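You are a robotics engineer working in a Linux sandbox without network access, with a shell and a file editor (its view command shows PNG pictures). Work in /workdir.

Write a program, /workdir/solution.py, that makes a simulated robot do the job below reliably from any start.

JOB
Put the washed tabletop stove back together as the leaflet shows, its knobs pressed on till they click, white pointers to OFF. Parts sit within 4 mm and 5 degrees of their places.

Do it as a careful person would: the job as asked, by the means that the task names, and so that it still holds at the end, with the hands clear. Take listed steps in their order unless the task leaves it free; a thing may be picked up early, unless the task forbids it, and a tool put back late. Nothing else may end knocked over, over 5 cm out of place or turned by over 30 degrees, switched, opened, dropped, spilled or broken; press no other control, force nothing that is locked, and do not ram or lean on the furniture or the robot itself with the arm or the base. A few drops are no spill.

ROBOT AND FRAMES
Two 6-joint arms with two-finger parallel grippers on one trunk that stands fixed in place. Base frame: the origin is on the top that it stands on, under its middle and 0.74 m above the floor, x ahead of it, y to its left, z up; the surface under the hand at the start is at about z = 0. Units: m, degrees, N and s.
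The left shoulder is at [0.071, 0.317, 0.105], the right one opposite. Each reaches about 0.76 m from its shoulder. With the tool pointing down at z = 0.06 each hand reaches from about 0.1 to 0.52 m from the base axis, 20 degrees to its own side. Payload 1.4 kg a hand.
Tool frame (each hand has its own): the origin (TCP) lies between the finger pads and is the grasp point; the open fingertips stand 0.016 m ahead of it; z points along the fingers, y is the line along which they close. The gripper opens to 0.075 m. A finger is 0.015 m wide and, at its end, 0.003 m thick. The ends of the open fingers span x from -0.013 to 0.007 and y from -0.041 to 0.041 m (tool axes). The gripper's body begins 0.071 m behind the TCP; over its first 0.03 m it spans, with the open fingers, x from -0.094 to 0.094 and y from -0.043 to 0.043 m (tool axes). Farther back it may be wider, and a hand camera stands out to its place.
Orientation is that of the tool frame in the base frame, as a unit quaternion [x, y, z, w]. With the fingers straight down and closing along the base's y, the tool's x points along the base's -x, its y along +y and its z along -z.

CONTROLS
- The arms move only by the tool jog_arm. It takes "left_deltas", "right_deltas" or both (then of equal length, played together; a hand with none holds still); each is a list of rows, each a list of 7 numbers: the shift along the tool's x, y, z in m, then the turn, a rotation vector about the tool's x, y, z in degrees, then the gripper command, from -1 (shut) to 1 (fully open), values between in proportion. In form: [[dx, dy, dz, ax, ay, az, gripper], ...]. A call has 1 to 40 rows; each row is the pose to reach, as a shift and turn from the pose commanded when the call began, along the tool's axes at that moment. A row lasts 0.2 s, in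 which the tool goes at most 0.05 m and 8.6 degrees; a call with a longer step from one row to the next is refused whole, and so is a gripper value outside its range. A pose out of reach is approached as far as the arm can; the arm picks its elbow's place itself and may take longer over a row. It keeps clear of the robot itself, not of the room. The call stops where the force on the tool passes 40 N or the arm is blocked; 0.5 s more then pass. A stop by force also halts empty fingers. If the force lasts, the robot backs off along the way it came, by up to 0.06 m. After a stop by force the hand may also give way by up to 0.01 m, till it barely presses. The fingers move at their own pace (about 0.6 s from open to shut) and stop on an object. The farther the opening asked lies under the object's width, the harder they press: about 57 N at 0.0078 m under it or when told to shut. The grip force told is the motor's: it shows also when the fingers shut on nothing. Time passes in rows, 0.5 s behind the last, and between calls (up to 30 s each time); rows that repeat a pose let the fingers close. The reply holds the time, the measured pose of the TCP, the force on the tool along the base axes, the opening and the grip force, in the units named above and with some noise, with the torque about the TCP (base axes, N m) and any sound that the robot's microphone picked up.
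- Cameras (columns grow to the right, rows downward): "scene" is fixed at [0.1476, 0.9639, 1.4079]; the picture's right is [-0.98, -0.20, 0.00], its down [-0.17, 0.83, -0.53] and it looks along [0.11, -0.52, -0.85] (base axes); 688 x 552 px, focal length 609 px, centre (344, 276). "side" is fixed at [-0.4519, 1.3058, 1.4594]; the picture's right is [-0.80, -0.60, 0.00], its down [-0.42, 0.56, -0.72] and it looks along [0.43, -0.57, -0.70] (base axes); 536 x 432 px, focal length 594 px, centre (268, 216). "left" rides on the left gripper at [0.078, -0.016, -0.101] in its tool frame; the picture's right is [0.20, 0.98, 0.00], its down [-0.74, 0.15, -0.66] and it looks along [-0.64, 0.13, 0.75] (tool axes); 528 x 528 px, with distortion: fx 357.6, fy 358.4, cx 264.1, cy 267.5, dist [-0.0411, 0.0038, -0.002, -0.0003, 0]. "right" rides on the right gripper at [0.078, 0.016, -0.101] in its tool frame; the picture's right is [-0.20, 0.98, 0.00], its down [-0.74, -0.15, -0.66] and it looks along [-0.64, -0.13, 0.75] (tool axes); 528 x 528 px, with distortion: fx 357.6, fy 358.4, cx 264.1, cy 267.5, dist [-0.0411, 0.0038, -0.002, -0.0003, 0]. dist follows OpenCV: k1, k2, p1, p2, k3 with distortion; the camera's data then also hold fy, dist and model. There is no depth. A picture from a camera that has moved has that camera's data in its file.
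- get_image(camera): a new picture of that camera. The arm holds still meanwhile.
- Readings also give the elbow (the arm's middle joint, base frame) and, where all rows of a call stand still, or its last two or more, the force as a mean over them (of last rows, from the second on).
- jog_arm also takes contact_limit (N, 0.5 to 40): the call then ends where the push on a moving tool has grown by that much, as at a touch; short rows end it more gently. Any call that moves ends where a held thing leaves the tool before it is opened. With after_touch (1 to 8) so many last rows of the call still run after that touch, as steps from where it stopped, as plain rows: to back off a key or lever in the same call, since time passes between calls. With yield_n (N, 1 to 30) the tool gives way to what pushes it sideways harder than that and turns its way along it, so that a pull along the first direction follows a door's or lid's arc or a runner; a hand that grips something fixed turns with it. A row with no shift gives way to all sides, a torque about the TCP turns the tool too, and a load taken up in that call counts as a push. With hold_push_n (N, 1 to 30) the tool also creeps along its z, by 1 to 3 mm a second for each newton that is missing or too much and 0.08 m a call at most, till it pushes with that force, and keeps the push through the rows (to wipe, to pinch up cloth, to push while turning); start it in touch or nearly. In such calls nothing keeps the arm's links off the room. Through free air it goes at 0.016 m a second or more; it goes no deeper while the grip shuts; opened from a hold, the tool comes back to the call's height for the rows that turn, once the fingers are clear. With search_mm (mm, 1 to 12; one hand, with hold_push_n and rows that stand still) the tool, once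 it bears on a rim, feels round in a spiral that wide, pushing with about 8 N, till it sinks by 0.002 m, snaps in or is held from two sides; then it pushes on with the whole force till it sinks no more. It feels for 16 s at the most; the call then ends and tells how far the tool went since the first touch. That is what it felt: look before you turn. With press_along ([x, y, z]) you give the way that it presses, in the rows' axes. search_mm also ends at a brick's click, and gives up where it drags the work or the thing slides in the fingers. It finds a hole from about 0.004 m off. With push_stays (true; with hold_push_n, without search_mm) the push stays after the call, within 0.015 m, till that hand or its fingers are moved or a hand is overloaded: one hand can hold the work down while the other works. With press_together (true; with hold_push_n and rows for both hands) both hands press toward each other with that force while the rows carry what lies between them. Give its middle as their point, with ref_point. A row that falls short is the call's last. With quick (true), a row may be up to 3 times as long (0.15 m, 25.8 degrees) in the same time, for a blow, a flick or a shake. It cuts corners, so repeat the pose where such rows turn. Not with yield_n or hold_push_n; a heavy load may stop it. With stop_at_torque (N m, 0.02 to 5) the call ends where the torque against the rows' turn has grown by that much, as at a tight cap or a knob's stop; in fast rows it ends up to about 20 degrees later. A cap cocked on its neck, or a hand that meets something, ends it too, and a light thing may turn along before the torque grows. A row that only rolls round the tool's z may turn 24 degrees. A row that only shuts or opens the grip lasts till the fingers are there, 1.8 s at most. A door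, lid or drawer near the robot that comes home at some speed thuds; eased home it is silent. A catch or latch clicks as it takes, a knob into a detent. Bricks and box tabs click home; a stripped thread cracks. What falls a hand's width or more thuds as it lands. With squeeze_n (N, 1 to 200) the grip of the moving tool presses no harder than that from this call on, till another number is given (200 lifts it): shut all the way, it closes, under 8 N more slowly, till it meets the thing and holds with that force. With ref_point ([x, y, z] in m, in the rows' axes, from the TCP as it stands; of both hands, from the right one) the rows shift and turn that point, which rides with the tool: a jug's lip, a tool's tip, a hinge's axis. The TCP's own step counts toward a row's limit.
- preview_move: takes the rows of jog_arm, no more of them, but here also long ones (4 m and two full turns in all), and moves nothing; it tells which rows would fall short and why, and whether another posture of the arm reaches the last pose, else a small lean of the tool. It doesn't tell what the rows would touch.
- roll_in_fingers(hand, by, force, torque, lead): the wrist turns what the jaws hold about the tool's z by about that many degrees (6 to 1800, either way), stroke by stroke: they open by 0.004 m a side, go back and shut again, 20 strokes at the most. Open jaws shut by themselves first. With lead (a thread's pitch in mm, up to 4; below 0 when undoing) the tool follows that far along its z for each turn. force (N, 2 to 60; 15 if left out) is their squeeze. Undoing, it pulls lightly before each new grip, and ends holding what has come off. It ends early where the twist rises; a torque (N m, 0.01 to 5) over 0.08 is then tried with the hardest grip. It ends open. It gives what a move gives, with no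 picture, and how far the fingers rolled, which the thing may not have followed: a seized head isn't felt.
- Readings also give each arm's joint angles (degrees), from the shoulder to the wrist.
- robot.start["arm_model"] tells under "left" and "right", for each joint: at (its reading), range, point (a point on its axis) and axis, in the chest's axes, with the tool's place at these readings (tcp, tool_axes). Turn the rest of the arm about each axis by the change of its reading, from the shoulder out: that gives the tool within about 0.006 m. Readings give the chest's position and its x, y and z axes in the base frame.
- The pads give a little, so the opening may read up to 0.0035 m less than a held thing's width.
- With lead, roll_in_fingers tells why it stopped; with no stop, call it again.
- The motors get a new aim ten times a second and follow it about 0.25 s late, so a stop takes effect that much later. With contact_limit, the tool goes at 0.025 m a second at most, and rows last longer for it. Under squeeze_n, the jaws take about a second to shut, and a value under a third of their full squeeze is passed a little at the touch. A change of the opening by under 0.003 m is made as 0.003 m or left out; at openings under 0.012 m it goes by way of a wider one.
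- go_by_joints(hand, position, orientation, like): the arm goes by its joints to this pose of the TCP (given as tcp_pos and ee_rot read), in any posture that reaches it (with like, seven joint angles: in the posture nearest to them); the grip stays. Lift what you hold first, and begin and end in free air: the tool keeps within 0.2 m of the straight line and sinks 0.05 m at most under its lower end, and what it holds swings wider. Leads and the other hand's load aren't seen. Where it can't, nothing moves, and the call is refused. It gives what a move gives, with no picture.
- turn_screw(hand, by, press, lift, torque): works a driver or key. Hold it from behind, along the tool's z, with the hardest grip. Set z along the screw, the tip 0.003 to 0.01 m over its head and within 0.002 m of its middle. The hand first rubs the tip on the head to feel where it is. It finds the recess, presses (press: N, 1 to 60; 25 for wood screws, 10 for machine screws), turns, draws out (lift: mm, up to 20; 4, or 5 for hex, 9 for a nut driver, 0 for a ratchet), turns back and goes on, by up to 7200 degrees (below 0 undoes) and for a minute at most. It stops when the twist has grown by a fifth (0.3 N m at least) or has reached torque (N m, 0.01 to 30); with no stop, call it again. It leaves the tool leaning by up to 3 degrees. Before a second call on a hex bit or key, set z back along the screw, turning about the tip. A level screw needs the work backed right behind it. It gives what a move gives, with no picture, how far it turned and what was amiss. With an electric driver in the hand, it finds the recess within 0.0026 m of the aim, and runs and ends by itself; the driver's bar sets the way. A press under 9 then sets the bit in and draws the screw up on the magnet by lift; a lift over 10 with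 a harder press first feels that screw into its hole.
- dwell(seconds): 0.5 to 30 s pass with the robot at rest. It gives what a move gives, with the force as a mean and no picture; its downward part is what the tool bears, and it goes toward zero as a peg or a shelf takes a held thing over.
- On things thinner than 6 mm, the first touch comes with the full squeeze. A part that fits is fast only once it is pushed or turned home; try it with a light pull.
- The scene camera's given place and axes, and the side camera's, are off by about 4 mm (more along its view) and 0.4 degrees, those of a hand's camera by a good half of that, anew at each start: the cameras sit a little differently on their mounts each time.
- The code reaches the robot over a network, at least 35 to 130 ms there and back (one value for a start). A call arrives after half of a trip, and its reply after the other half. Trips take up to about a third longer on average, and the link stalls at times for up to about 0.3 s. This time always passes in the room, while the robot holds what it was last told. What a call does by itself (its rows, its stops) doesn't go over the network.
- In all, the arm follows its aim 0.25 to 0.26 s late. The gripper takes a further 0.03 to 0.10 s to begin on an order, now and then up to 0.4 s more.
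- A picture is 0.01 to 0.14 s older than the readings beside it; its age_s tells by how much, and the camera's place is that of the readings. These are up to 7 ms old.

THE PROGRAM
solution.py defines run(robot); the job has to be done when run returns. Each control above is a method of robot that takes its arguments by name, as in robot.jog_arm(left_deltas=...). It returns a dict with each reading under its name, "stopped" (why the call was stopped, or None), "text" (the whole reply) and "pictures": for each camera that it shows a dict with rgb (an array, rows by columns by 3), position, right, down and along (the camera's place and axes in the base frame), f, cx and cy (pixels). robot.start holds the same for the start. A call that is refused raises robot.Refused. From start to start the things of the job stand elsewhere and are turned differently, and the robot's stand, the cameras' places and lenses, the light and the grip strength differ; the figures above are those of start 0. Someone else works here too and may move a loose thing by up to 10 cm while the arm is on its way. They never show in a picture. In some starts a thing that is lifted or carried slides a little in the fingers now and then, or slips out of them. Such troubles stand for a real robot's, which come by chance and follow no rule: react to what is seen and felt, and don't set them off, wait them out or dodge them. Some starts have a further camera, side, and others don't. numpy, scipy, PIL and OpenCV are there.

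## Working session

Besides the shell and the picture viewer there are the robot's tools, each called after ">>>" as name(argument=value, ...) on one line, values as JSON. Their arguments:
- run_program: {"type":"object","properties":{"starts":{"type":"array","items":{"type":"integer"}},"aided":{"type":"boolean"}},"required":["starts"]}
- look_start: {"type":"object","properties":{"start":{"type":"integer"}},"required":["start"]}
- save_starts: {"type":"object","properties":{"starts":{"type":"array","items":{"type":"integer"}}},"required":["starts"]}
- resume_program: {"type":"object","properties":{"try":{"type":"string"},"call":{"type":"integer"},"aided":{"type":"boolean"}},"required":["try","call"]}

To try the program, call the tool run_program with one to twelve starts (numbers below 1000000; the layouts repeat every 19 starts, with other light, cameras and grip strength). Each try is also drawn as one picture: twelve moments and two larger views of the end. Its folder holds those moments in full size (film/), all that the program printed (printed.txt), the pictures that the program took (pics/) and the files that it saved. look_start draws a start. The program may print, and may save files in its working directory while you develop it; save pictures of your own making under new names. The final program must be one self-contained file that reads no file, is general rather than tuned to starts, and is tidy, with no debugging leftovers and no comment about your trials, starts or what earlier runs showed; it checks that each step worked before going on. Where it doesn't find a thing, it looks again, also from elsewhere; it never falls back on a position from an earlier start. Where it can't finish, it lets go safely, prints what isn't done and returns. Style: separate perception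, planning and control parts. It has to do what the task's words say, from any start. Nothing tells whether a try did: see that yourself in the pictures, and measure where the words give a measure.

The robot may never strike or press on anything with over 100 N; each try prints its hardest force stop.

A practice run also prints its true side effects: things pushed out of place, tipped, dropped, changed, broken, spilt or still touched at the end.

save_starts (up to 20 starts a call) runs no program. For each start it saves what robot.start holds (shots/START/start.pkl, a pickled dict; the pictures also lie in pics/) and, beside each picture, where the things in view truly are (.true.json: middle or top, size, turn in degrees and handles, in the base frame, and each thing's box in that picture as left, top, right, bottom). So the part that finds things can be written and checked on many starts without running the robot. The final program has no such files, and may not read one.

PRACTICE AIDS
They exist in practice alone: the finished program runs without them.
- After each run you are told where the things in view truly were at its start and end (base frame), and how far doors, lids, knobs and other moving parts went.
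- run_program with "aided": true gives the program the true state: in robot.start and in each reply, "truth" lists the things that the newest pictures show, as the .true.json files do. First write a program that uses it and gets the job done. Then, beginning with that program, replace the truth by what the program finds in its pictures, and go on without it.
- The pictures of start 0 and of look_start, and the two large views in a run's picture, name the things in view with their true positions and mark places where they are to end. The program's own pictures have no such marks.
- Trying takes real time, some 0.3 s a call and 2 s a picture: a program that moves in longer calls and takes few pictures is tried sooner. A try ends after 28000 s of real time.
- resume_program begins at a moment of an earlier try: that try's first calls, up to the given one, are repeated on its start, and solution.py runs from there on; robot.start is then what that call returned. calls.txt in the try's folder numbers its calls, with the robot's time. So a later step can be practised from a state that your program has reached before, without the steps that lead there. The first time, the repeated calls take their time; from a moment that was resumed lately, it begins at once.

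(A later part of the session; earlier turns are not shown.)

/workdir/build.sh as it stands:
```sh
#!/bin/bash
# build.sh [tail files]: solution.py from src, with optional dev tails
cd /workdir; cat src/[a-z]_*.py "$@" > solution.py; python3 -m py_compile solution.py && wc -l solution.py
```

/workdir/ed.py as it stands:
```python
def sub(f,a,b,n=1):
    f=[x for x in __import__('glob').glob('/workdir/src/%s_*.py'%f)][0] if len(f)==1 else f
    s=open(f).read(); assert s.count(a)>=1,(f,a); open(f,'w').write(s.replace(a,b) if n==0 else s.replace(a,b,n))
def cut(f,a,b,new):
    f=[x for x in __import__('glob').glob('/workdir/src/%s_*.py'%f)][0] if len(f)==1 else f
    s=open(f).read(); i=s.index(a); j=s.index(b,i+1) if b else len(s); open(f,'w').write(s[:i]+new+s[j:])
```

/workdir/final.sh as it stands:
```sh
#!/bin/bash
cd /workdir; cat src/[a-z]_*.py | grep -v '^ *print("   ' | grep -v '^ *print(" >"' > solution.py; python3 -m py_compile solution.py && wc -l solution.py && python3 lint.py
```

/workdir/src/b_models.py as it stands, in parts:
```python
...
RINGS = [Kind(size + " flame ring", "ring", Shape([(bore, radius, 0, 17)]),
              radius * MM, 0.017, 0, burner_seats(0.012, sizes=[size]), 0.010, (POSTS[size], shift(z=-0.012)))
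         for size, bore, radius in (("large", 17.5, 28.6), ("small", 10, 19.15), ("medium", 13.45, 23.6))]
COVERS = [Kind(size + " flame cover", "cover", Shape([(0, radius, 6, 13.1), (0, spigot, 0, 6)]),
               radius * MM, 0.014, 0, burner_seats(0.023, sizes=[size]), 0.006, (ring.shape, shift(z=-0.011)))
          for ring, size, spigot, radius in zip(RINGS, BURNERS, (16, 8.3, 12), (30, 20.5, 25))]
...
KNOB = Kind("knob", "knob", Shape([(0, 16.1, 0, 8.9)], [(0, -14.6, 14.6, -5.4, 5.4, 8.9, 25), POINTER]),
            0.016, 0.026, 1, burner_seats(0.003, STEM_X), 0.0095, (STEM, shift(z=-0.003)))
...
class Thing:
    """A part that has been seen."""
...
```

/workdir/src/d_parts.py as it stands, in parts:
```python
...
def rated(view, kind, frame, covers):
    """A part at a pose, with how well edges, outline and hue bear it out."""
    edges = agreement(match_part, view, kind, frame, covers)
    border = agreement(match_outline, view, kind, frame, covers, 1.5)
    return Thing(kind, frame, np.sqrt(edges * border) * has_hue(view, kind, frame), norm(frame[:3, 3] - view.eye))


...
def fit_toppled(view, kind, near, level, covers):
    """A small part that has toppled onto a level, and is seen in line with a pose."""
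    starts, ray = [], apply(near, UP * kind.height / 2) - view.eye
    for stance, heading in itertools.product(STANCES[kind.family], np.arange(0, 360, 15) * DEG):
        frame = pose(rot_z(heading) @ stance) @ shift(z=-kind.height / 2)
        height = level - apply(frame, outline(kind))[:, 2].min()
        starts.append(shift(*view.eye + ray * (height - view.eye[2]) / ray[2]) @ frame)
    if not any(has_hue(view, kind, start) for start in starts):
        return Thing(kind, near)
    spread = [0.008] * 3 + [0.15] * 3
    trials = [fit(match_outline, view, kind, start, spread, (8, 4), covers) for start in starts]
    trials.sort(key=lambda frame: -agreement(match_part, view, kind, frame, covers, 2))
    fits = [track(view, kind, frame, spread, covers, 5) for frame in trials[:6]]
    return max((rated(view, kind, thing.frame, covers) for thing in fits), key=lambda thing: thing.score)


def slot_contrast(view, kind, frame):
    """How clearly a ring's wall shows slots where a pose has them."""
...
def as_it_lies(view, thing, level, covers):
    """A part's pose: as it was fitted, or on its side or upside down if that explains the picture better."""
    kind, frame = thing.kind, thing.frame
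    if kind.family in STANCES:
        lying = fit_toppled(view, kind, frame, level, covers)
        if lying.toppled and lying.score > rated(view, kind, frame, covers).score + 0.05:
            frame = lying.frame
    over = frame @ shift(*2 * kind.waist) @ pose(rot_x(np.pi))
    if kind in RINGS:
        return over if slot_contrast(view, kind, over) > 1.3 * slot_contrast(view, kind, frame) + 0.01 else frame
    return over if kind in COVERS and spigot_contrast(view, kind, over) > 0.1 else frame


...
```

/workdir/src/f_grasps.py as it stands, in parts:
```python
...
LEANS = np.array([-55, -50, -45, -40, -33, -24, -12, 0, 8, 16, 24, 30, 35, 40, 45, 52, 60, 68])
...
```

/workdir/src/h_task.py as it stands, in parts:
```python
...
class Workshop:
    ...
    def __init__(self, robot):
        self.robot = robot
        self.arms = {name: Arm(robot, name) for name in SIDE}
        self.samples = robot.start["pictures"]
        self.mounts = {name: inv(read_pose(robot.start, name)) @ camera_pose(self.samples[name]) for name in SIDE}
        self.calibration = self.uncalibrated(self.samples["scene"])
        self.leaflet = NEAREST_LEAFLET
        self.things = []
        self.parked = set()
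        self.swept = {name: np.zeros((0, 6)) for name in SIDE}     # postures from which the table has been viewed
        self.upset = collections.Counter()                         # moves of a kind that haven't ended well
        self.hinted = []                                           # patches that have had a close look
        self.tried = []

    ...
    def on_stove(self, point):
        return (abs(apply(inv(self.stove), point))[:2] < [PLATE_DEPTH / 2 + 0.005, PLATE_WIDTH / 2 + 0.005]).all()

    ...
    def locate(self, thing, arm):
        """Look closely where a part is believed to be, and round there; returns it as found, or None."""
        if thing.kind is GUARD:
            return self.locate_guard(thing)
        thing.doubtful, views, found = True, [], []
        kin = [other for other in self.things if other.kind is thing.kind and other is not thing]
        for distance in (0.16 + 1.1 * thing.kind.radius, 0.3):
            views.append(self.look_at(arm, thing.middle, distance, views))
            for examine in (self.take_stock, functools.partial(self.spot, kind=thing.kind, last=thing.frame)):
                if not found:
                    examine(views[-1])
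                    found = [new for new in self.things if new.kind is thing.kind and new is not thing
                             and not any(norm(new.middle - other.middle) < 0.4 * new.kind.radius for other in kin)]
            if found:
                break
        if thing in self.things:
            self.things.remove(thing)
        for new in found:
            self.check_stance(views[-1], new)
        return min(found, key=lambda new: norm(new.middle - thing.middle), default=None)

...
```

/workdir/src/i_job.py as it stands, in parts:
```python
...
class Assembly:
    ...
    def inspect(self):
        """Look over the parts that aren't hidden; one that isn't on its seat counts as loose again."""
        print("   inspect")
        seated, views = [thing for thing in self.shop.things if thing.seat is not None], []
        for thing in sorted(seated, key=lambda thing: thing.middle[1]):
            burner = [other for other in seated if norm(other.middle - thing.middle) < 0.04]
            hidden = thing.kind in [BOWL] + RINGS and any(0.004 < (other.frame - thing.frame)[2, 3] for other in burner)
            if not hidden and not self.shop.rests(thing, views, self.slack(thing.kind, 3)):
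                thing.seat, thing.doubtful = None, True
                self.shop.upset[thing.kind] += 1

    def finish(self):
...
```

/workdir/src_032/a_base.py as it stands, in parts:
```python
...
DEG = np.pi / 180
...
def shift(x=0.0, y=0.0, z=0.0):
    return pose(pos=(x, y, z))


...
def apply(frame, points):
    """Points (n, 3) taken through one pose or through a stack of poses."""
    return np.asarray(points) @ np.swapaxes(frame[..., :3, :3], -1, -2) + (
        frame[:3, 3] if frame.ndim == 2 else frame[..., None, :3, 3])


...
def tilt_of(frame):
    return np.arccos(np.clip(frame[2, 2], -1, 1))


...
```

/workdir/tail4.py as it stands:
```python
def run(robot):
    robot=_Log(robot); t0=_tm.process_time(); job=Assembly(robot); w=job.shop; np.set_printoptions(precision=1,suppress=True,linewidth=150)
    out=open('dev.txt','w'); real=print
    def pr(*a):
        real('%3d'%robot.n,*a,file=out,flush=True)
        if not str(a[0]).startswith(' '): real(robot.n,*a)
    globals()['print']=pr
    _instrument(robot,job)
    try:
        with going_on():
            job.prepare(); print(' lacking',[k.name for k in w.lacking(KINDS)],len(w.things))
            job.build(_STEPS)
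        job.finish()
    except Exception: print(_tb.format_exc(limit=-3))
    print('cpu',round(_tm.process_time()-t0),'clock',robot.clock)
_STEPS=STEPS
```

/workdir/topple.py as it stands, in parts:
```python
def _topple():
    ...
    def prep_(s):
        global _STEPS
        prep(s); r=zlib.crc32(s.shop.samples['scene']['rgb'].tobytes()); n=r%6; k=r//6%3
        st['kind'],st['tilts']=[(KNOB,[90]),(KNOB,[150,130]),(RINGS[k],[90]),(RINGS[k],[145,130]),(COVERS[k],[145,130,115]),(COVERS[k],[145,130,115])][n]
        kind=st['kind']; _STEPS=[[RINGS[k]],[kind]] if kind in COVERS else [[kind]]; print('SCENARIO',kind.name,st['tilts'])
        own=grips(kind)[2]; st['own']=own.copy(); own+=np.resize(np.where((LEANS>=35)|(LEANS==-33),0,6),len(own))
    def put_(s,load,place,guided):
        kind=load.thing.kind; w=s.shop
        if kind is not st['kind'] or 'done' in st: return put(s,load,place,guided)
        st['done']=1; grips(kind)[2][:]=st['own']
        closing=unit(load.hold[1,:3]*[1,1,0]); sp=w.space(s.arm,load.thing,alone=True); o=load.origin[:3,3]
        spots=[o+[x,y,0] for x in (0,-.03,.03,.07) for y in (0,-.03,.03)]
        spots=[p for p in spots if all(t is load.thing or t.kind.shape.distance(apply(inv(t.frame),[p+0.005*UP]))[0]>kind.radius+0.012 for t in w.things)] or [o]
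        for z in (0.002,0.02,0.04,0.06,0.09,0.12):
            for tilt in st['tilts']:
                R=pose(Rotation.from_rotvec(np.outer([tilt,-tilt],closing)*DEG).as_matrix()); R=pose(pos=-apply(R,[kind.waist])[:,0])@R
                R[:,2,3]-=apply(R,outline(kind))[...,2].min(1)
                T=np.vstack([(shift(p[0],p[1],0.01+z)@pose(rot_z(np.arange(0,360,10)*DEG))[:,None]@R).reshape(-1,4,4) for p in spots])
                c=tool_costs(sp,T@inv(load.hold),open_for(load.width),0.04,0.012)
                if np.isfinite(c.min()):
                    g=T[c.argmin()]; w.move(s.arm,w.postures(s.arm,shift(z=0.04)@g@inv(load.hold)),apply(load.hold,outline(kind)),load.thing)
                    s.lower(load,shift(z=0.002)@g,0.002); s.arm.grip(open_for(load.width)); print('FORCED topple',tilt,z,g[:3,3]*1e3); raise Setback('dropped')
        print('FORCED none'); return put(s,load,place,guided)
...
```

```bash
cd /workdir; cat > e1.py <<'EOF'
from ed import *
sub('d','''    return max((rated(view, kind, thing.frame, covers) for thing in fits), key=lambda thing: thing.score)


def slot''','''    return max((rated(view, kind, thing.frame, covers) for thing in fits if tilt_of(thing.frame) > 80 * DEG),
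               key=lambda thing: thing.score, default=Thing(kind, near))


def slot''')
sub('d','if lying.toppled and lying.score >','if lying.score >')
sub('topple.py','''        spots=[o+[x,y,0] for x in (0,-.03,.03,.07) for y in (0,-.03,.03)]
''','''        spots=[np.array([x,o[1]+y,0.01]) for x in (.2,.25,.3,.35,.4,.45) for y in (0,-.05,.05,-.1)]
''')
sub('topple.py',"or [o]\n","or [o]\n        spots=[p for p in spots if not w.on_stove(p+[0,-.05,0])][:8]+([apply(w.stove,[-0.06,y,0]) for y in (-.073,.073)] if st['stove'] else [])\n")
sub('topple.py',"shift(p[0],p[1],0.01+z)","shift(p[0],p[1],p[2]+z)")
sub('topple.py',"[(KNOB,[90]),(KNOB,[150,130]),(RINGS[k],[90]),(RINGS[k],[145,130]),(COVERS[k],[145,130,115]),(COVERS[k],[145,130,115])][n]","[(KNOB,[90,75]),(KNOB,[150,130,110,90]),(KNOB,[90,75]),(RINGS[k],[145,130,118]),(KNOB,[110,90,75]),(RINGS[k],[145,130,118])][n]; st['stove']=r//18%2")
sub('topple.py',"np.where((LEANS>=35)|(LEANS==-33),0,6)","np.where((LEANS>=30)|(LEANS<=-33),0,8)")
EOF
python3 e1.py; ./build.sh dev.py tail4.py topple.py
```

```text
3031 solution.py
```

>>> run_program(starts=[551,553,555,557,559,560,561,564,567,569], aided=true)

```text
start 551: the program ran to its end; ended at 259 s after 98 calls; force stops 0; side effects: none; picture: runs/034_start551/film.png
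truly, at the start (base frame, m): green tabletop stove middle [0.32, 0.1, 0.04], turned -90.0 degrees; drip bowl middle [0.554, -0.3, 0.017], turned -91.0 degrees; large flame ring middle [0.47, 0.488, 0.019], turned -89.0 degrees; large flame cover middle [0.341, -0.281, 0.017], turned -92.0 degrees; pot support middle [0.342, 0.61, 0.033], turned -89.0 degrees; drip bowl middle [0.439, -0.482, 0.017], turned 80.0 degrees; small flame ring middle [0.559, 0.394, 0.019], turned 81.0 degrees; small flame cover middle [0.316, -0.391, 0.017], turned 162.0 degrees; pot support middle [0.346, 0.45, 0.033], turned -89.0 degrees; drip bowl middle [0.203, -0.478, 0.017], turned 87.0 degrees; medium flame ring middle [0.488, 0.378, 0.019], turned 156.0 degrees; medium flame cover middle [0.257, -0.288, 0.017], turned 9.0 degrees; pot support middle [0.536, 0.667, 0.031], turned -87.0 degrees; wind guard middle [0.388, -0.198, 0.048], turned -2.0 degrees; red stove knob middle [0.22, 0.461, 0.023], turned 124.0 degrees; red stove knob middle [0.147, 0.467, 0.013], turned -36.0 degrees
truly, at the end (base frame, m): green tabletop stove middle [0.32, 0.1, 0.04], turned -90.0 degrees; drip bowl middle [0.554, -0.3, 0.017], turned -91.0 degrees; large flame ring middle [0.47, 0.488, 0.019], turned -89.0 degrees; large flame cover middle [0.341, -0.281, 0.017], turned -92.0 degrees; pot support middle [0.342, 0.61, 0.033], turned -89.0 degrees; drip bowl middle [0.439, -0.482, 0.017], turned 80.0 degrees; small flame ring middle [0.331, 0.099, 0.076], turned 40.0 degrees; small flame cover middle [0.316, -0.391, 0.017], turned 162.0 degrees; pot support middle [0.346, 0.45, 0.033], turned -89.0 degrees; drip bowl middle [0.203, -0.478, 0.017], turned 87.0 degrees; medium flame ring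 middle [0.488, 0.378, 0.019], turned 156.0 degrees; medium flame cover middle [0.257, -0.288, 0.017], turned 9.0 degrees; pot support middle [0.536, 0.667, 0.031], turned -87.0 degrees; wind guard middle [0.388, -0.198, 0.048], turned -2.0 degrees; red stove knob middle [0.22, 0.461, 0.023], turned 124.0 degrees; red stove knob middle [0.147, 0.467, 0.013], turned -36.0 degrees
62 SCENARIO small flame ring [145, 130, 118]
80 FORCED none
98 Not put on: drip bowl, drip bowl, drip bowl, large flame ring, medium flame ring, large flame cover, small flame cover, medium flame cover, pot support, pot support, pot support, wind guard, knob, knob, knob.
98 cpu 50 clock 258.6

start 553: the program ran to its end; ended at 261 s after 103 calls; force stops 0; side effects: none; picture: runs/034_start553/film.png
truly, at the start (base frame, m): green tabletop stove middle [0.323, 0.001, 0.04], turned -85.0 degrees; drip bowl middle [0.538, -0.412, 0.017], turned -178.0 degrees; large flame ring middle [0.451, 0.317, 0.019], turned 100.0 degrees; large flame cover middle [0.355, -0.426, 0.017], turned -27.0 degrees; pot support middle [0.375, 0.512, 0.033], turned -153.0 degrees; drip bowl middle [0.486, -0.548, 0.017], turned 65.0 degrees; small flame ring middle [0.535, 0.37, 0.019], turned -111.0 degrees; small flame cover middle [0.266, -0.411, 0.017], turned -180.0 degrees; pot support middle [0.34, 0.34, 0.033], turned -90.0 degrees; drip bowl middle [0.277, -0.598, 0.017], turned 21.0 degrees; medium flame ring middle [0.555, 0.277, 0.019], turned 47.0 degrees; medium flame cover middle [0.255, -0.345, 0.017], turned -90.0 degrees; pot support middle [0.581, 0.48, 0.031], turned 102.0 degrees; wind guard middle [0.39, -0.281, 0.048], turned 0.0 degrees; red stove knob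 middle [0.145, 0.322, 0.013], turned -162.0 degrees; red stove knob middle [0.205, 0.518, 0.023], turned -160.0 degrees
truly, at the end (base frame, m): green tabletop stove middle [0.323, 0.001, 0.04], turned -85.0 degrees; drip bowl middle [0.538, -0.412, 0.017], turned -178.0 degrees; large flame ring middle [0.323, 0.145, 0.076], turned 78.0 degrees; large flame cover middle [0.355, -0.426, 0.017], turned -27.0 degrees; pot support middle [0.375, 0.512, 0.033], turned -153.0 degrees; drip bowl middle [0.486, -0.548, 0.017], turned 65.0 degrees; small flame ring middle [0.535, 0.37, 0.019], turned -111.0 degrees; small flame cover middle [0.266, -0.411, 0.017], turned -180.0 degrees; pot support middle [0.34, 0.34, 0.033], turned -90.0 degrees; drip bowl middle [0.277, -0.598, 0.017], turned 21.0 degrees; medium flame ring middle [0.555, 0.277, 0.019], turned 47.0 degrees; medium flame cover middle [0.255, -0.345, 0.017], turned -90.0 degrees; pot support middle [0.581, 0.48, 0.031], turned 102.0 degrees; wind guard middle [0.39, -0.281, 0.048], turned 0.0 degrees; red stove knob middle [0.145, 0.322, 0.013], turned -162.0 degrees; red stove knob middle [0.205, 0.518, 0.023], turned -160.0 degrees
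66 SCENARIO large flame ring [145, 130, 118]
70 Setback: the large flame ring isn't under the hand
86 FORCED none
103 Not put on: drip bowl, drip bowl, drip bowl, small flame ring, medium flame ring, large flame cover, small flame cover, medium flame cover, pot support, pot support, pot support, wind guard, knob, knob, knob.
103 cpu 60 clock 260.9

start 555: the program ran to its end; ended at 639 s after 225 calls; force stops 0; side effects: none; picture: runs/034_start555/film.png
truly, at the start (base frame, m): green tabletop stove middle [0.317, 0.058, 0.04], turned -88.0 degrees; drip bowl middle [0.487, -0.345, 0.017], turned -76.0 degrees; large flame ring middle [0.464, 0.442, 0.019], turned -111.0 degrees; large flame cover middle [0.354, -0.3, 0.017], turned -90.0 degrees; pot support middle [0.34, 0.55, 0.033], turned -90.0 degrees; drip bowl middle [0.511, -0.514, 0.017], turned 2.0 degrees; small flame ring middle [0.557, 0.414, 0.019], turned 34.0 degrees; small flame cover middle [0.294, -0.35, 0.017], turned -90.0 degrees; pot support middle [0.34, 0.39, 0.033], turned -90.0 degrees; drip bowl middle [0.24, -0.476, 0.017], turned 123.0 degrees; medium flame ring middle [0.503, 0.313, 0.019], turned -34.0 degrees; medium flame cover middle [0.264, -0.28, 0.017], turned -90.0 degrees; pot support middle [0.529, 0.569, 0.033], turned -101.0 degrees; wind guard middle [0.399, -0.216, 0.048], turned 0.0 degrees; red stove knob middle [0.143, 0.486, 0.013], turned -137.0 degrees; red stove knob middle [0.244, 0.517, 0.023], turned 22.0 degrees
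truly, at the end (base frame, m): green tabletop stove middle [0.317, 0.058, 0.04], turned -88.0 degrees; drip bowl middle [0.487, -0.345, 0.017], turned -76.0 degrees; large flame ring middle [0.464, 0.442, 0.019], turned -111.0 degrees; large flame cover middle [0.354, -0.3, 0.017], turned -90.0 degrees; pot support middle [0.34, 0.55, 0.033], turned -90.0 degrees; drip bowl middle [0.511, -0.514, 0.017], turned 2.0 degrees; small flame ring middle [0.557, 0.414, 0.019], turned 34.0 degrees; small flame cover middle [0.294, -0.35, 0.017], turned -90.0 degrees; pot support middle [0.34, 0.39, 0.033], turned -90.0 degrees; drip bowl middle [0.24, -0.476, 0.017], turned 123.0 degrees; medium flame ring middle [0.503, 0.313, 0.019], turned -34.0 degrees; medium flame cover middle [0.264, -0.28, 0.017], turned -90.0 degrees; pot support middle [0.529, 0.569, 0.033], turned -101.0 degrees; wind guard middle [0.399, -0.216, 0.048], turned 0.0 degrees; red stove knob middle [0.227, 0.2, 0.071], turned -89.0 degrees; red stove knob middle [0.233, 0.055, 0.071], turned -88.0 degrees
58 SCENARIO knob [90, 75]
70 Setback: the knob can't be made out in the hand
83 FORCED topple 90 0.002 [256.8 127.9  74.1]
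83 Setback: dropped
120 Setback: the knob doesn't rest as it should
225 Not put on: drip bowl, drip bowl, drip bowl, large flame ring, small flame ring, medium flame ring, large flame cover, small flame cover, medium flame cover, pot support, pot support, pot support, wind guard.
225 cpu 131 clock 638.5

start 557: the program ran to its end; ended at 738 s after 265 calls; force stops 0; side effects: none; picture: runs/034_start557/film.png
truly, at the start (base frame, m): green tabletop stove middle [0.271, 0.092, 0.04], turned -88.0 degrees; drip bowl middle [0.529, -0.262, 0.016], turned -90.0 degrees; large flame ring middle [0.418, 0.483, 0.019], turned -89.0 degrees; large flame cover middle [0.27, -0.492, 0.017], turned -15.0 degrees; pot support middle [0.244, 0.642, 0.033], turned 159.0 degrees; drip bowl middle [0.478, -0.416, 0.017], turned 56.0 degrees; small flame ring middle [0.532, 0.5, 0.015], turned 129.0 degrees; small flame cover middle [0.269, -0.334, 0.017], turned 51.0 degrees; pot support middle [0.293, 0.447, 0.033], turned -89.0 degrees; drip bowl middle [0.143, -0.436, 0.017], turned 168.0 degrees; medium flame ring middle [0.419, 0.406, 0.019], turned -89.0 degrees; medium flame cover middle [0.258, -0.247, 0.017], turned -20.0 degrees; pot support middle [0.418, 0.643, 0.033], turned -5.0 degrees; wind guard middle [0.331, -0.188, 0.048], turned 1.0 degrees; red stove knob middle [0.125, 0.416, 0.013], turned 11.0 degrees; red stove knob middle [0.081, 0.473, 0.013], turned 104.0 degrees
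truly, at the end (base frame, m): green tabletop stove middle [0.271, 0.092, 0.04], turned -88.0 degrees; drip bowl middle [0.529, -0.262, 0.016], turned -90.0 degrees; large flame ring middle [0.418, 0.483, 0.019], turned -89.0 degrees; large flame cover middle [0.27, -0.492, 0.017], turned -15.0 degrees; pot support middle [0.244, 0.642, 0.033], turned 159.0 degrees; drip bowl middle [0.478, -0.416, 0.017], turned 56.0 degrees; small flame ring middle [0.532, 0.5, 0.015], turned 129.0 degrees; small flame cover middle [0.269, -0.334, 0.017], turned 51.0 degrees; pot support middle [0.293, 0.447, 0.033], turned -89.0 degrees; drip bowl middle [0.143, -0.436, 0.017], turned 168.0 degrees; medium flame ring middle [0.419, 0.406, 0.019], turned -89.0 degrees; medium flame cover middle [0.258, -0.247, 0.017], turned -20.0 degrees; pot support middle [0.418, 0.643, 0.033], turned -5.0 degrees; wind guard middle [0.331, -0.188, 0.048], turned 1.0 degrees; red stove knob middle [0.186, 0.088, 0.071], turned -87.0 degrees; red stove knob middle [0.181, 0.233, 0.071], turned -89.0 degrees
72 SCENARIO knob [90, 75]
97 FORCED topple 75 0.04 [215.9  12.8 111.5]
97 Setback: dropped
265 Not put on: drip bowl, drip bowl, drip bowl, large flame ring, small flame ring, medium flame ring, large flame cover, small flame cover, medium flame cover, pot support, pot support, pot support, wind guard.
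265 cpu 136 clock 737.8

start 559: the program ran to its end; ended at 801 s after 275 calls; force stops 0; side effects: none; picture: runs/034_start559/film.png
truly, at the start (base frame, m): green tabletop stove middle [0.316, 0.103, 0.04], turned -88.0 degrees; drip bowl middle [0.465, -0.37, 0.017], turned -90.0 degrees; large flame ring middle [0.465, 0.475, 0.019], turned -90.0 degrees; large flame cover middle [0.354, -0.255, 0.017], turned 9.0 degrees; pot support middle [0.333, 0.67, 0.033], turned 91.0 degrees; drip bowl middle [0.496, -0.518, 0.017], turned -174.0 degrees; small flame ring middle [0.554, 0.366, 0.019], turned -6.0 degrees; small flame cover middle [0.265, -0.333, 0.017], turned -135.0 degrees; pot support middle [0.34, 0.44, 0.033], turned -90.0 degrees; drip bowl middle [0.222, -0.459, 0.017], turned 20.0 degrees; medium flame ring middle [0.575, 0.475, 0.017], turned -110.0 degrees; medium flame cover middle [0.259, -0.264, 0.017], turned -89.0 degrees; pot support middle [0.54, 0.644, 0.032], turned -60.0 degrees; wind guard middle [0.393, -0.199, 0.048], turned 1.0 degrees; red stove knob middle [0.181, 0.578, 0.019], turned -36.0 degrees; red stove knob middle [0.137, 0.515, 0.013], turned -124.0 degrees
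truly, at the end (base frame, m): green tabletop stove middle [0.316, 0.103, 0.04], turned -88.0 degrees; drip bowl middle [0.465, -0.37, 0.017], turned -90.0 degrees; large flame ring middle [0.465, 0.475, 0.019], turned -90.0 degrees; large flame cover middle [0.354, -0.255, 0.017], turned 9.0 degrees; pot support middle [0.333, 0.67, 0.033], turned 91.0 degrees; drip bowl middle [0.496, -0.518, 0.017], turned -174.0 degrees; small flame ring middle [0.554, 0.366, 0.019], turned -6.0 degrees; small flame cover middle [0.265, -0.333, 0.017], turned -135.0 degrees; pot support middle [0.157, 0.041, 0.051], turned 20.0 degrees; drip bowl middle [0.222, -0.459, 0.017], turned 20.0 degrees; medium flame ring middle [0.575, 0.475, 0.017], turned -110.0 degrees; medium flame cover middle [0.259, -0.264, 0.017], turned -89.0 degrees; pot support middle [0.54, 0.644, 0.032], turned -60.0 degrees; wind guard middle [0.393, -0.199, 0.048], turned 1.0 degrees; red stove knob middle [0.231, 0.1, 0.071], turned -88.0 degrees; red stove knob middle [0.237, -0.045, 0.071], turned -89.0 degrees
62 SCENARIO knob [150, 130, 110, 90]
85 FORCED topple 90 0.09 [353.9 451.7 116.1]
85 Setback: dropped
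130 Setback: the fingers didn't get down to the knob
175 Setback: the fingers missed the knob
237 Setback: the knob doesn't rest as it should
275 Not put on: drip bowl, drip bowl, drip bowl, large flame ring, small flame ring, medium flame ring, large flame cover, small flame cover, medium flame cover, pot support, pot support, pot support, wind guard.
275 cpu 221 clock 801.3

start 560: the program ran to its end; ended at 667 s after 226 calls; force stops 0; side effects: none; picture: runs/034_start560/film.png
truly, at the start (base frame, m): green tabletop stove middle [0.27, 0.05, 0.04], turned -90.0 degrees; drip bowl middle [0.486, -0.31, 0.017], turned 140.0 degrees; large flame ring middle [0.491, 0.318, 0.019], turned 29.0 degrees; large flame cover middle [0.336, -0.291, 0.017], turned -116.0 degrees; pot support middle [0.237, 0.584, 0.033], turned 135.0 degrees; drip bowl middle [0.407, -0.542, 0.016], turned -143.0 degrees; small flame ring middle [0.531, 0.415, 0.015], turned 89.0 degrees; small flame cover middle [0.243, -0.355, 0.017], turned -89.0 degrees; pot support middle [0.274, 0.357, 0.033], turned 87.0 degrees; drip bowl middle [0.218, -0.476, 0.017], turned -149.0 degrees; medium flame ring middle [0.397, 0.436, 0.019], turned -55.0 degrees; medium flame cover middle [0.212, -0.285, 0.017], turned -89.0 degrees; pot support middle [0.485, 0.601, 0.031], turned -16.0 degrees; wind guard middle [0.346, -0.219, 0.048], turned 1.0 degrees; red stove knob middle [0.113, 0.519, 0.013], turned -83.0 degrees; red stove knob middle [0.115, 0.444, 0.013], turned -65.0 degrees
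truly, at the end (base frame, m): green tabletop stove middle [0.27, 0.05, 0.04], turned -90.0 degrees; drip bowl middle [0.486, -0.31, 0.017], turned 140.0 degrees; large flame ring middle [0.491, 0.318, 0.019], turned 29.0 degrees; large flame cover middle [0.336, -0.291, 0.017], turned -116.0 degrees; pot support middle [0.237, 0.584, 0.033], turned 135.0 degrees; drip bowl middle [0.407, -0.542, 0.016], turned -143.0 degrees; small flame ring middle [0.531, 0.415, 0.015], turned 89.0 degrees; small flame cover middle [0.243, -0.355, 0.017], turned -89.0 degrees; pot support middle [0.274, 0.357, 0.033], turned 87.0 degrees; drip bowl middle [0.218, -0.476, 0.017], turned -149.0 degrees; medium flame ring middle [0.397, 0.436, 0.019], turned -55.0 degrees; medium flame cover middle [0.212, -0.285, 0.017], turned -89.0 degrees; pot support middle [0.485, 0.601, 0.031], turned -16.0 degrees; wind guard middle [0.346, -0.219, 0.048], turned 1.0 degrees; red stove knob middle [0.185, -0.095, 0.071], turned -90.0 degrees; red stove knob middle [0.185, 0.05, 0.071], turned -90.0 degrees
70 SCENARIO knob [110, 90, 75]
102 FORCED topple 75 0.09 [453.7 384.3 115.6]
102 Setback: dropped
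226 Not put on: drip bowl, drip bowl, drip bowl, large flame ring, small flame ring, medium flame ring, large flame cover, small flame cover, medium flame cover, pot support, pot support, pot support, wind guard.
226 cpu 164 clock 667.4

start 561: the program ran to its end; ended at 593 s after 216 calls; force stops 0; side effects: none; picture: runs/034_start561/film.png
truly, at the start (base frame, m): green tabletop stove middle [0.313, 0.097, 0.04], turned -89.0 degrees; drip bowl middle [0.523, -0.266, 0.017], turned -1.0 degrees; large flame ring middle [0.499, 0.516, 0.019], turned 17.0 degrees; large flame cover middle [0.352, -0.278, 0.017], turned -90.0 degrees; pot support middle [0.34, 0.6, 0.033], turned -90.0 degrees; drip bowl middle [0.533, -0.445, 0.017], turned 58.0 degrees; small flame ring middle [0.58, 0.499, 0.015], turned -130.0 degrees; small flame cover middle [0.292, -0.328, 0.017], turned -90.0 degrees; pot support middle [0.34, 0.44, 0.033], turned -90.0 degrees; drip bowl middle [0.351, -0.473, 0.017], turned -139.0 degrees; medium flame ring middle [0.464, 0.389, 0.019], turned -116.0 degrees; medium flame cover middle [0.262, -0.258, 0.017], turned -90.0 degrees; pot support middle [0.512, 0.664, 0.033], turned 177.0 degrees; wind guard middle [0.396, -0.194, 0.048], turned 0.0 degrees; red stove knob middle [0.167, 0.51, 0.013], turned 64.0 degrees; red stove knob middle [0.136, 0.454, 0.013], turned -68.0 degrees
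truly, at the end (base frame, m): green tabletop stove middle [0.313, 0.097, 0.04], turned -89.0 degrees; drip bowl middle [0.523, -0.266, 0.017], turned -1.0 degrees; large flame ring middle [0.499, 0.516, 0.019], turned 17.0 degrees; large flame cover middle [0.352, -0.278, 0.017], turned -90.0 degrees; pot support middle [0.34, 0.6, 0.033], turned -90.0 degrees; drip bowl middle [0.533, -0.445, 0.017], turned 58.0 degrees; small flame ring middle [0.58, 0.499, 0.015], turned -130.0 degrees; small flame cover middle [0.292, -0.328, 0.017], turned -90.0 degrees; pot support middle [0.34, 0.44, 0.033], turned -90.0 degrees; drip bowl middle [0.351, -0.473, 0.017], turned -139.0 degrees; medium flame ring middle [0.464, 0.389, 0.019], turned -116.0 degrees; medium flame cover middle [0.262, -0.258, 0.017], turned -90.0 degrees; pot support middle [0.512, 0.664, 0.033], turned 177.0 degrees; wind guard middle [0.396, -0.194, 0.048], turned 0.0 degrees; red stove knob middle [0.225, 0.24, 0.071], turned -89.0 degrees; red stove knob middle [0.228, 0.095, 0.071], turned -89.0 degrees
64 SCENARIO knob [90, 75]
90 FORCED topple 75 0.02 [252.4 170.9  91.5]
90 Setback: dropped
216 Not put on: drip bowl, drip bowl, drip bowl, large flame ring, small flame ring, medium flame ring, large flame cover, small flame cover, medium flame cover, pot support, pot support, pot support, wind guard.
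216 cpu 122 clock 592.8

start 564: the program ran to its end; ended at 682 s after 245 calls; force stops 0; side effects: none; picture: runs/034_start564/film.png
truly, at the start (base frame, m): green tabletop stove middle [0.336, 0.139, 0.04], turned -91.0 degrees; drip bowl middle [0.499, -0.23, 0.017], turned -164.0 degrees; large flame ring middle [0.467, 0.536, 0.019], turned -91.0 degrees; large flame cover middle [0.338, -0.224, 0.017], turned -91.0 degrees; pot support middle [0.346, 0.694, 0.033], turned -97.0 degrees; drip bowl middle [0.523, -0.43, 0.017], turned -80.0 degrees; small flame ring middle [0.581, 0.563, 0.016], turned -115.0 degrees; small flame cover middle [0.194, -0.369, 0.017], turned -86.0 degrees; pot support middle [0.358, 0.516, 0.033], turned 98.0 degrees; drip bowl middle [0.311, -0.428, 0.017], turned -131.0 degrees; medium flame ring middle [0.523, 0.411, 0.016], turned 73.0 degrees; medium flame cover middle [0.317, -0.302, 0.017], turned -147.0 degrees; pot support middle [0.493, 0.661, 0.033], turned -91.0 degrees; wind guard middle [0.384, -0.14, 0.048], turned -1.0 degrees; red stove knob middle [0.144, 0.474, 0.013], turned -110.0 degrees; red stove knob middle [0.16, 0.583, 0.013], turned 89.0 degrees
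truly, at the end (base frame, m): green tabletop stove middle [0.336, 0.139, 0.04], turned -91.0 degrees; drip bowl middle [0.499, -0.23, 0.017], turned -164.0 degrees; large flame ring middle [0.467, 0.536, 0.019], turned -91.0 degrees; large flame cover middle [0.338, -0.224, 0.017], turned -91.0 degrees; pot support middle [0.346, 0.694, 0.033], turned -97.0 degrees; drip bowl middle [0.523, -0.43, 0.017], turned -80.0 degrees; small flame ring middle [0.581, 0.563, 0.016], turned -115.0 degrees; small flame cover middle [0.194, -0.369, 0.017], turned -86.0 degrees; pot support middle [0.358, 0.516, 0.033], turned 98.0 degrees; drip bowl middle [0.311, -0.428, 0.017], turned -131.0 degrees; medium flame ring middle [0.523, 0.411, 0.016], turned 73.0 degrees; medium flame cover middle [0.317, -0.302, 0.017], turned -147.0 degrees; pot support middle [0.493, 0.661, 0.033], turned -91.0 degrees; wind guard middle [0.384, -0.14, 0.048], turned -1.0 degrees; red stove knob middle [0.249, -0.005, 0.071], turned -91.0 degrees; red stove knob middle [0.253, 0.285, 0.071], turned -92.0 degrees
70 SCENARIO knob [90, 75]
89 FORCED topple 75 0.09 [252.2 637.3 115.6]
89 Setback: dropped
245 Not put on: drip bowl, drip bowl, drip bowl, large flame ring, small flame ring, medium flame ring, large flame cover, small flame cover, medium flame cover, pot support, pot support, pot support, wind guard.
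245 cpu 149 clock 681.9

start 567: the program ran to its end; ended at 1075 s after 367 calls; force stops 0; side effects: none; picture: runs/034_start567/film.png
truly, at the start (base frame, m): green tabletop stove middle [0.335, 0.045, 0.04], turned -91.0 degrees; drip bowl middle [0.501, -0.332, 0.017], turned -166.0 degrees; large flame ring middle [0.465, 0.425, 0.019], turned -90.0 degrees; large flame cover middle [0.349, -0.332, 0.017], turned -88.0 degrees; pot support middle [0.334, 0.583, 0.033], turned -64.0 degrees; drip bowl middle [0.534, -0.54, 0.017], turned -4.0 degrees; small flame ring middle [0.548, 0.431, 0.019], turned -54.0 degrees; small flame cover middle [0.291, -0.383, 0.017], turned -88.0 degrees; pot support middle [0.34, 0.39, 0.033], turned -90.0 degrees; drip bowl middle [0.226, -0.537, 0.017], turned -32.0 degrees; medium flame ring middle [0.519, 0.312, 0.019], turned -127.0 degrees; medium flame cover middle [0.259, -0.314, 0.017], turned -88.0 degrees; pot support middle [0.523, 0.59, 0.033], turned -126.0 degrees; wind guard middle [0.392, -0.246, 0.048], turned 2.0 degrees; red stove knob middle [0.202, 0.542, 0.023], turned -42.0 degrees; red stove knob middle [0.151, 0.416, 0.013], turned 178.0 degrees
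truly, at the end (base frame, m): green tabletop stove middle [0.335, 0.045, 0.04], turned -91.0 degrees; drip bowl middle [0.501, -0.332, 0.017], turned -166.0 degrees; large flame ring middle [0.465, 0.425, 0.019], turned -90.0 degrees; large flame cover middle [0.349, -0.332, 0.017], turned -88.0 degrees; pot support middle [0.334, 0.583, 0.033], turned -64.0 degrees; drip bowl middle [0.534, -0.54, 0.017], turned -4.0 degrees; small flame ring middle [0.548, 0.431, 0.019], turned -54.0 degrees; small flame cover middle [0.291, -0.383, 0.017], turned -88.0 degrees; pot support middle [0.34, 0.39, 0.033], turned -90.0 degrees; drip bowl middle [0.226, -0.537, 0.017], turned -32.0 degrees; medium flame ring middle [0.519, 0.312, 0.019], turned -127.0 degrees; medium flame cover middle [0.259, -0.314, 0.017], turned -88.0 degrees; pot support middle [0.523, 0.59, 0.033], turned -126.0 degrees; wind guard middle [0.392, -0.246, 0.048], turned 2.0 degrees; red stove knob middle [0.247, -0.098, 0.071], turned -91.0 degrees; red stove knob middle [0.25, 0.047, 0.071], turned -93.0 degrees
70 SCENARIO knob [150, 130, 110, 90]
95 FORCED topple 90 0.09 [252.2 653.3 116.1]
95 Setback: dropped
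232 Setback: the knob doesn't rest as it should
261 Setback: the knob doesn't rest as it should
367 Not put on: drip bowl, drip bowl, drip bowl, large flame ring, small flame ring, medium flame ring, large flame cover, small flame cover, medium flame cover, pot support, pot support, pot support, wind guard.
367 cpu 236 clock 1074.6

start 569: the program ran to its end; ended at 193 s after 85 calls; force stops 0; side effects: none; picture: runs/034_start569/film.png
truly, at the start (base frame, m): green tabletop stove middle [0.327, 0.0, 0.04], turned -88.0 degrees; drip bowl middle [0.485, -0.381, 0.017], turned -141.0 degrees; large flame ring middle [0.465, 0.375, 0.019], turned -90.0 degrees; large flame cover middle [0.268, -0.393, 0.017], turned 55.0 degrees; pot support middle [0.34, 0.5, 0.033], turned -90.0 degrees; drip bowl middle [0.496, -0.568, 0.017], turned -161.0 degrees; small flame ring middle [0.558, 0.306, 0.019], turned -104.0 degrees; small flame cover middle [0.34, -0.594, 0.017], turned 74.0 degrees; pot support middle [0.349, 0.352, 0.033], turned 175.0 degrees; drip bowl middle [0.206, -0.6, 0.017], turned -31.0 degrees; medium flame ring middle [0.465, 0.298, 0.019], turned -90.0 degrees; medium flame cover middle [0.342, -0.487, 0.017], turned 67.0 degrees; pot support middle [0.551, 0.525, 0.033], turned 152.0 degrees; wind guard middle [0.34, -0.29, 0.048], turned 4.0 degrees; red stove knob middle [0.175, 0.537, 0.018], turned -150.0 degrees; red stove knob middle [0.178, 0.437, 0.019], turned 105.0 degrees
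truly, at the end (base frame, m): green tabletop stove middle [0.327, 0.0, 0.04], turned -88.0 degrees; drip bowl middle [0.485, -0.381, 0.017], turned -141.0 degrees; large flame ring middle [0.332, 0.145, 0.076], turned -121.0 degrees; large flame cover middle [0.268, -0.393, 0.017], turned 55.0 degrees; pot support middle [0.34, 0.5, 0.033], turned -90.0 degrees; drip bowl middle [0.496, -0.568, 0.017], turned -161.0 degrees; small flame ring middle [0.558, 0.306, 0.019], turned -103.0 degrees; small flame cover middle [0.34, -0.594, 0.017], turned 74.0 degrees; pot support middle [0.349, 0.352, 0.033], turned 175.0 degrees; drip bowl middle [0.206, -0.6, 0.017], turned -31.0 degrees; medium flame ring middle [0.465, 0.298, 0.019], turned -90.0 degrees; medium flame cover middle [0.342, -0.487, 0.017], turned 67.0 degrees; pot support middle [0.551, 0.525, 0.033], turned 152.0 degrees; wind guard middle [0.34, -0.29, 0.048], turned 4.0 degrees; red stove knob middle [0.175, 0.537, 0.018], turned -150.0 degrees; red stove knob middle [0.178, 0.437, 0.019], turned 105.0 degrees
58 SCENARIO large flame ring [145, 130, 118]
70 FORCED none
85 Not put on: drip bowl, drip bowl, drip bowl, small flame ring, medium flame ring, large flame cover, small flame cover, medium flame cover, pot support, pot support, pot support, wind guard, knob, knob, knob.
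85 cpu 32 clock 193.4
```

```bash
cd /workdir; grep -A75 "FORCED" runs/034_start559/dev.txt | grep -v "seat\|down" | cut -c1-150 | sed -n '1,3p;14,75p'; for s in 555 557 560 561 564 567; do echo == $s; grep -A200 "FORCED" runs/034_start$s/dev.txt | grep "stance.* [0-9][0-9][0-9]*$\|>\|Setb" | uniq | cut -c1-150 | head -22; done
```

```text
 85 FORCED topple 90 0.09 [353.9 451.7 116.1]
 85 Setback: dropped
 92    stance knob 0.68 [341.2 463.1  25.  -24.5 -94.2 -22.5] 96
121    stance knob 0.82 [189.9 577.8   8.7 -17.5 -29.6  58.2] 33
123    under 0.82 [ 0.8 -1.3  0.2 -0.8 -0.6 -1.5]
123  > knob 1 left final cost 2.0 lean 34 
129    reach [-4.3  4.1 -7.5]
133    stance knob 0.78 [ 178.5  584.6   18.3   82.7 -108.3  -57.2] 125
133    stance knob 0.78 [ 178.5  584.6   18.3   82.7 -108.3  -57.2] 125
135    stance knob 0.83 [ 177.   585.8   18.4   83.6 -108.   -56.3] 125
135    stance knob 0.83 [ 177.   585.8   18.4   83.6 -108.   -56.3] 125
137    under 0.86 [ 1.3 -0.1 -1.  -0.7 -0.5  0.5]
137  > knob 1 left stop cost 15.2 lean 32 
141    reach [ 0.  -0.3  1. ]
143    width 0.031
145    hold 0.82 [ 0.4  0.7  1.4  0.4 -0.1  0.3]
148    hold 0.76 [-0.3 -1.1  0.7  0.6  0.2  0. ]
161    rests 0.67 [ 0.6  2.  -1.3  0.6  0.1  1.2]
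163    under 0.66 [ 1.1  1.2 -1.5 -0.3  0.3  0. ]
163  > knob 1 left final cost 0.3 lean 0 
171    reach [-0.3  0.2  0. ]
173    width 0.0285
175 Setback: the fingers missed the knob
178    stance knob 0.79 [ 242.5  173.7   56.3   -0.1   -0.8 -109.2] 1
178    stance knob 0.79 [ 242.5  173.7   56.3   -0.1   -0.8 -109.2] 1
180    under 0.8 [ 1.4 -0.4 -1.4 -0.7  0.  -1.1]
180  > knob 1 left final cost 0.3 lean 0 
184    reach [ 0.3  0.3 -0.6]
186    width 0.011
188    hold 0.75 [ 0.   0.3  0.1 -0.2 -0.3  1. ]
190    hold 0.8 [ 0.1 -0.1  0.2 -0.3  0.   0.1]
200    press None snap
205    rests 0.83 [ 0.6  0.1 -0.2 -0.5  0.  -0.8]
207    stance knob 0.67 [339.8 463.6  27.5 -21.  -90.  -19.3] 92
207    stance knob 0.67 [339.8 463.6  27.5 -21.  -90.  -19.3] 92
209    under 0.77 [-0.4  0.8 -0.   0.6  0.1 -0. ]
209  > knob 0 left stop cost 12.6 lean 52 
213    reach [ 0.8 -0.3 -0.4]
215    width 0.0309
217    hold 0.41 [-5.8 -0.6 -0.2  0.3 14.9 -1.9]
220    hold 0.43 [ 0.2  0.4  1.6  0.1 -1.   0.8]
233    rests 0.43 [ 1.3  0.2 -0.  -1.9 -2.3 -2.4]
235    rests 0.31 [ 0.8  0.  -0.7  0.5 -0.4 -1.7]
237    rests 0.69 [ 8.   0.  -1.6  0.  -0.6 -3.2]
237 Setback: the knob doesn't rest as it should
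239    stance knob 0.81 [ 256.2   32.9   56.     0.3   -0.6 -134.5] 1
239    stance knob 0.81 [ 256.2   32.9   56.     0.3   -0.6 -134.5] 1
241    under 0.81 [ 1.3 -0.9 -1.4 -0.9 -0.7 -1.2]
241  > knob 0 left final cost 0.3 lean 0 
245    reach [-0.8 -1.1 -0.2]
247    width 0.011
249    hold 0.77 [ 0.8  0.7  0.2  0.4 -0.4  1.1]
251    hold 0.8 [ 0.2 -0.4 -0.2 -0.5 -0.1 -0.2]
261    press None snap
266    rests 0.83 [ 0.3  0.1 -0.4 -0.6  0.2 -1.2]
266    inspect
== 555
 83 Setback: dropped
 88    stance knob 0.74 [ 260.8  126.3   70.  -122.   -10.8  122.9] 90
 92  > knob 2 right stop cost 6.4 lean 33 
120 Setback: the knob doesn't rest as it should
126  > knob 2 right final cost 0.1 lean 0 
162  > knob 1 left final cost 0.8 lean 0 
191  > knob 0 left final cost 0.6 lean 0 
== 557
 97 Setback: dropped
102    stance knob 0.84 [ 197.7   34.5   74.3   70.4 -128.7  -71.5] 126
104  > knob 2 left stop cost 16.3 lean 52 
136  > knob 2 right final cost 0.8 lean 0 
181  > knob 1 left final cost 0.9 lean 0 
212  > knob 0 left final cost 2.9 lean 8 
== 560
102 Setback: dropped
107    stance knob 0.68 [435.2 392.7  26.  -27.5 -88.1 -26.3] 91
111  > knob 2 left final cost 2.0 lean 0 
143  > knob 1 left final cost 0.3 lean 0 
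168    stance knob 0.69 [ 435.6  394.6   24.9 -109.4   35.9  106.3] 92
170  > knob 0 left stop cost 8.6 lean 40 
194  > knob 0 left final cost 0.3 lean 0 
== 561
 90 Setback: dropped
 95    stance knob 0.72 [ 245.4  171.4   70.9  126.4   10.2 -120. ] 93
 97  > knob 2 left stop cost 7.1 lean 41 
127  > knob 2 left final cost 1.9 lean 8 
156  > knob 1 left final cost 0.2 lean 0 
181  > knob 0 left final cost 0.4 lean 0 
== 564
 89 Setback: dropped
 94    stance knob 0.76 [244.  620.5  25.6  45.7 -84.9  44.6] 93
 98  > knob 2 left final cost 0.5 lean 0 
129  > knob 1 left stop cost 2.5 lean 0 
153  > knob 1 left final cost 0.2 lean 0 
186    stance knob 0.82 [243.2 620.9  27.2  46.2 -85.1  44.3] 94
188  > knob 0 left stop cost 8.2 lean 40 
215  > knob 0 left final cost 0.2 lean 0 
== 567
 95 Setback: dropped
100    stance knob 0.66 [323.1 674.5  20.8  69.2 132.1  65. ] 130
104  > knob 2 left stop cost 2.5 lean 8 
130  > knob 2 right final cost 0.2 lean 0 
158  > knob 1 left stop cost 2.8 lean 0 
182  > knob 1 left final cost 0.5 lean 0 
203    stance knob 0.86 [ 322.7  676.9   20.3  -86.4 -139.7  -61.3] 139
205  > knob 0 left stop cost 41.7 lean 7 
232 Setback: the knob doesn't rest as it should
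234    stance knob 0.84 [292.2  93.6  75.7 120.3  66.1  25. ] 135
236  > knob 0 left stop cost 35.9 lean 2 
261 Setback: the knob doesn't rest as it should
263    stance knob 0.83 [293.8  93.5  73.3 122.1  23.3  16. ] 124
266  > knob 0 right stop cost 15.2 lean 41 
292  > knob 0 left stop cost 2.7 lean 8 
321  > knob 0 left final cost 0.3 lean 0 
```

View /workdir/runs/034_start559/film.png

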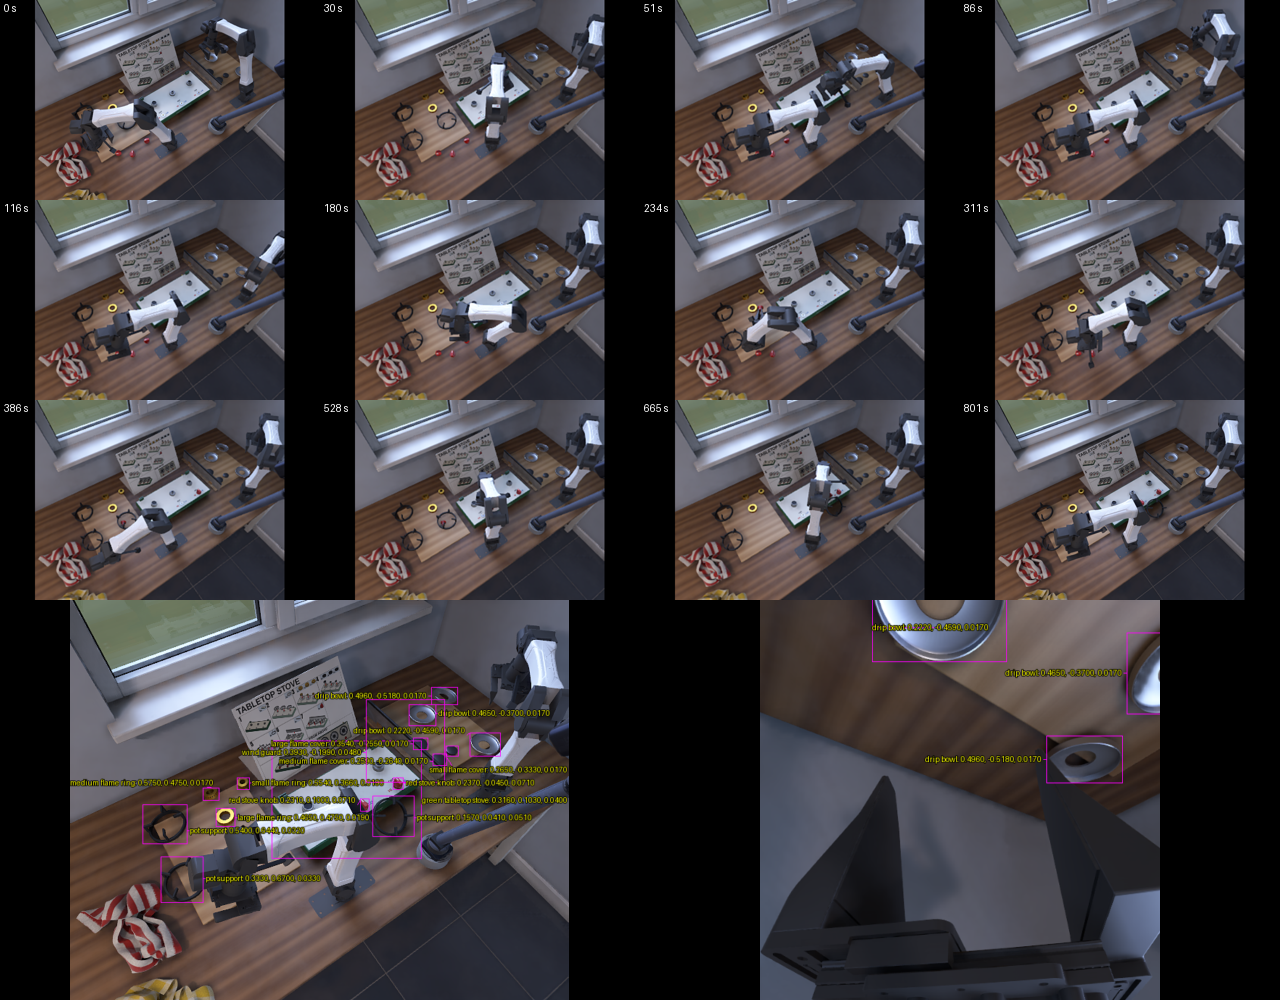

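```bash
cd /workdir; cat > e1.py <<'EOF'
from ed import *
sub('i','''                self.shop.upset[thing.kind] += 1
''','')
sub('h','''        thing.doubtful, views, found = True, [], []
''','''        thing.doubtful, views, found = True, [], []
        self.upset[thing.kind] += int(self.on_stove(thing.middle))
''')
sub('h','# moves of a kind that haven\'t ended well','# above 0 for kinds of which a part may have fallen')
EOF
python3 e1.py; ./final.sh; cp -r src src_035; ./build.sh dev.py tail4.py
```

```text
2933 solution.py
3001 solution.py
```

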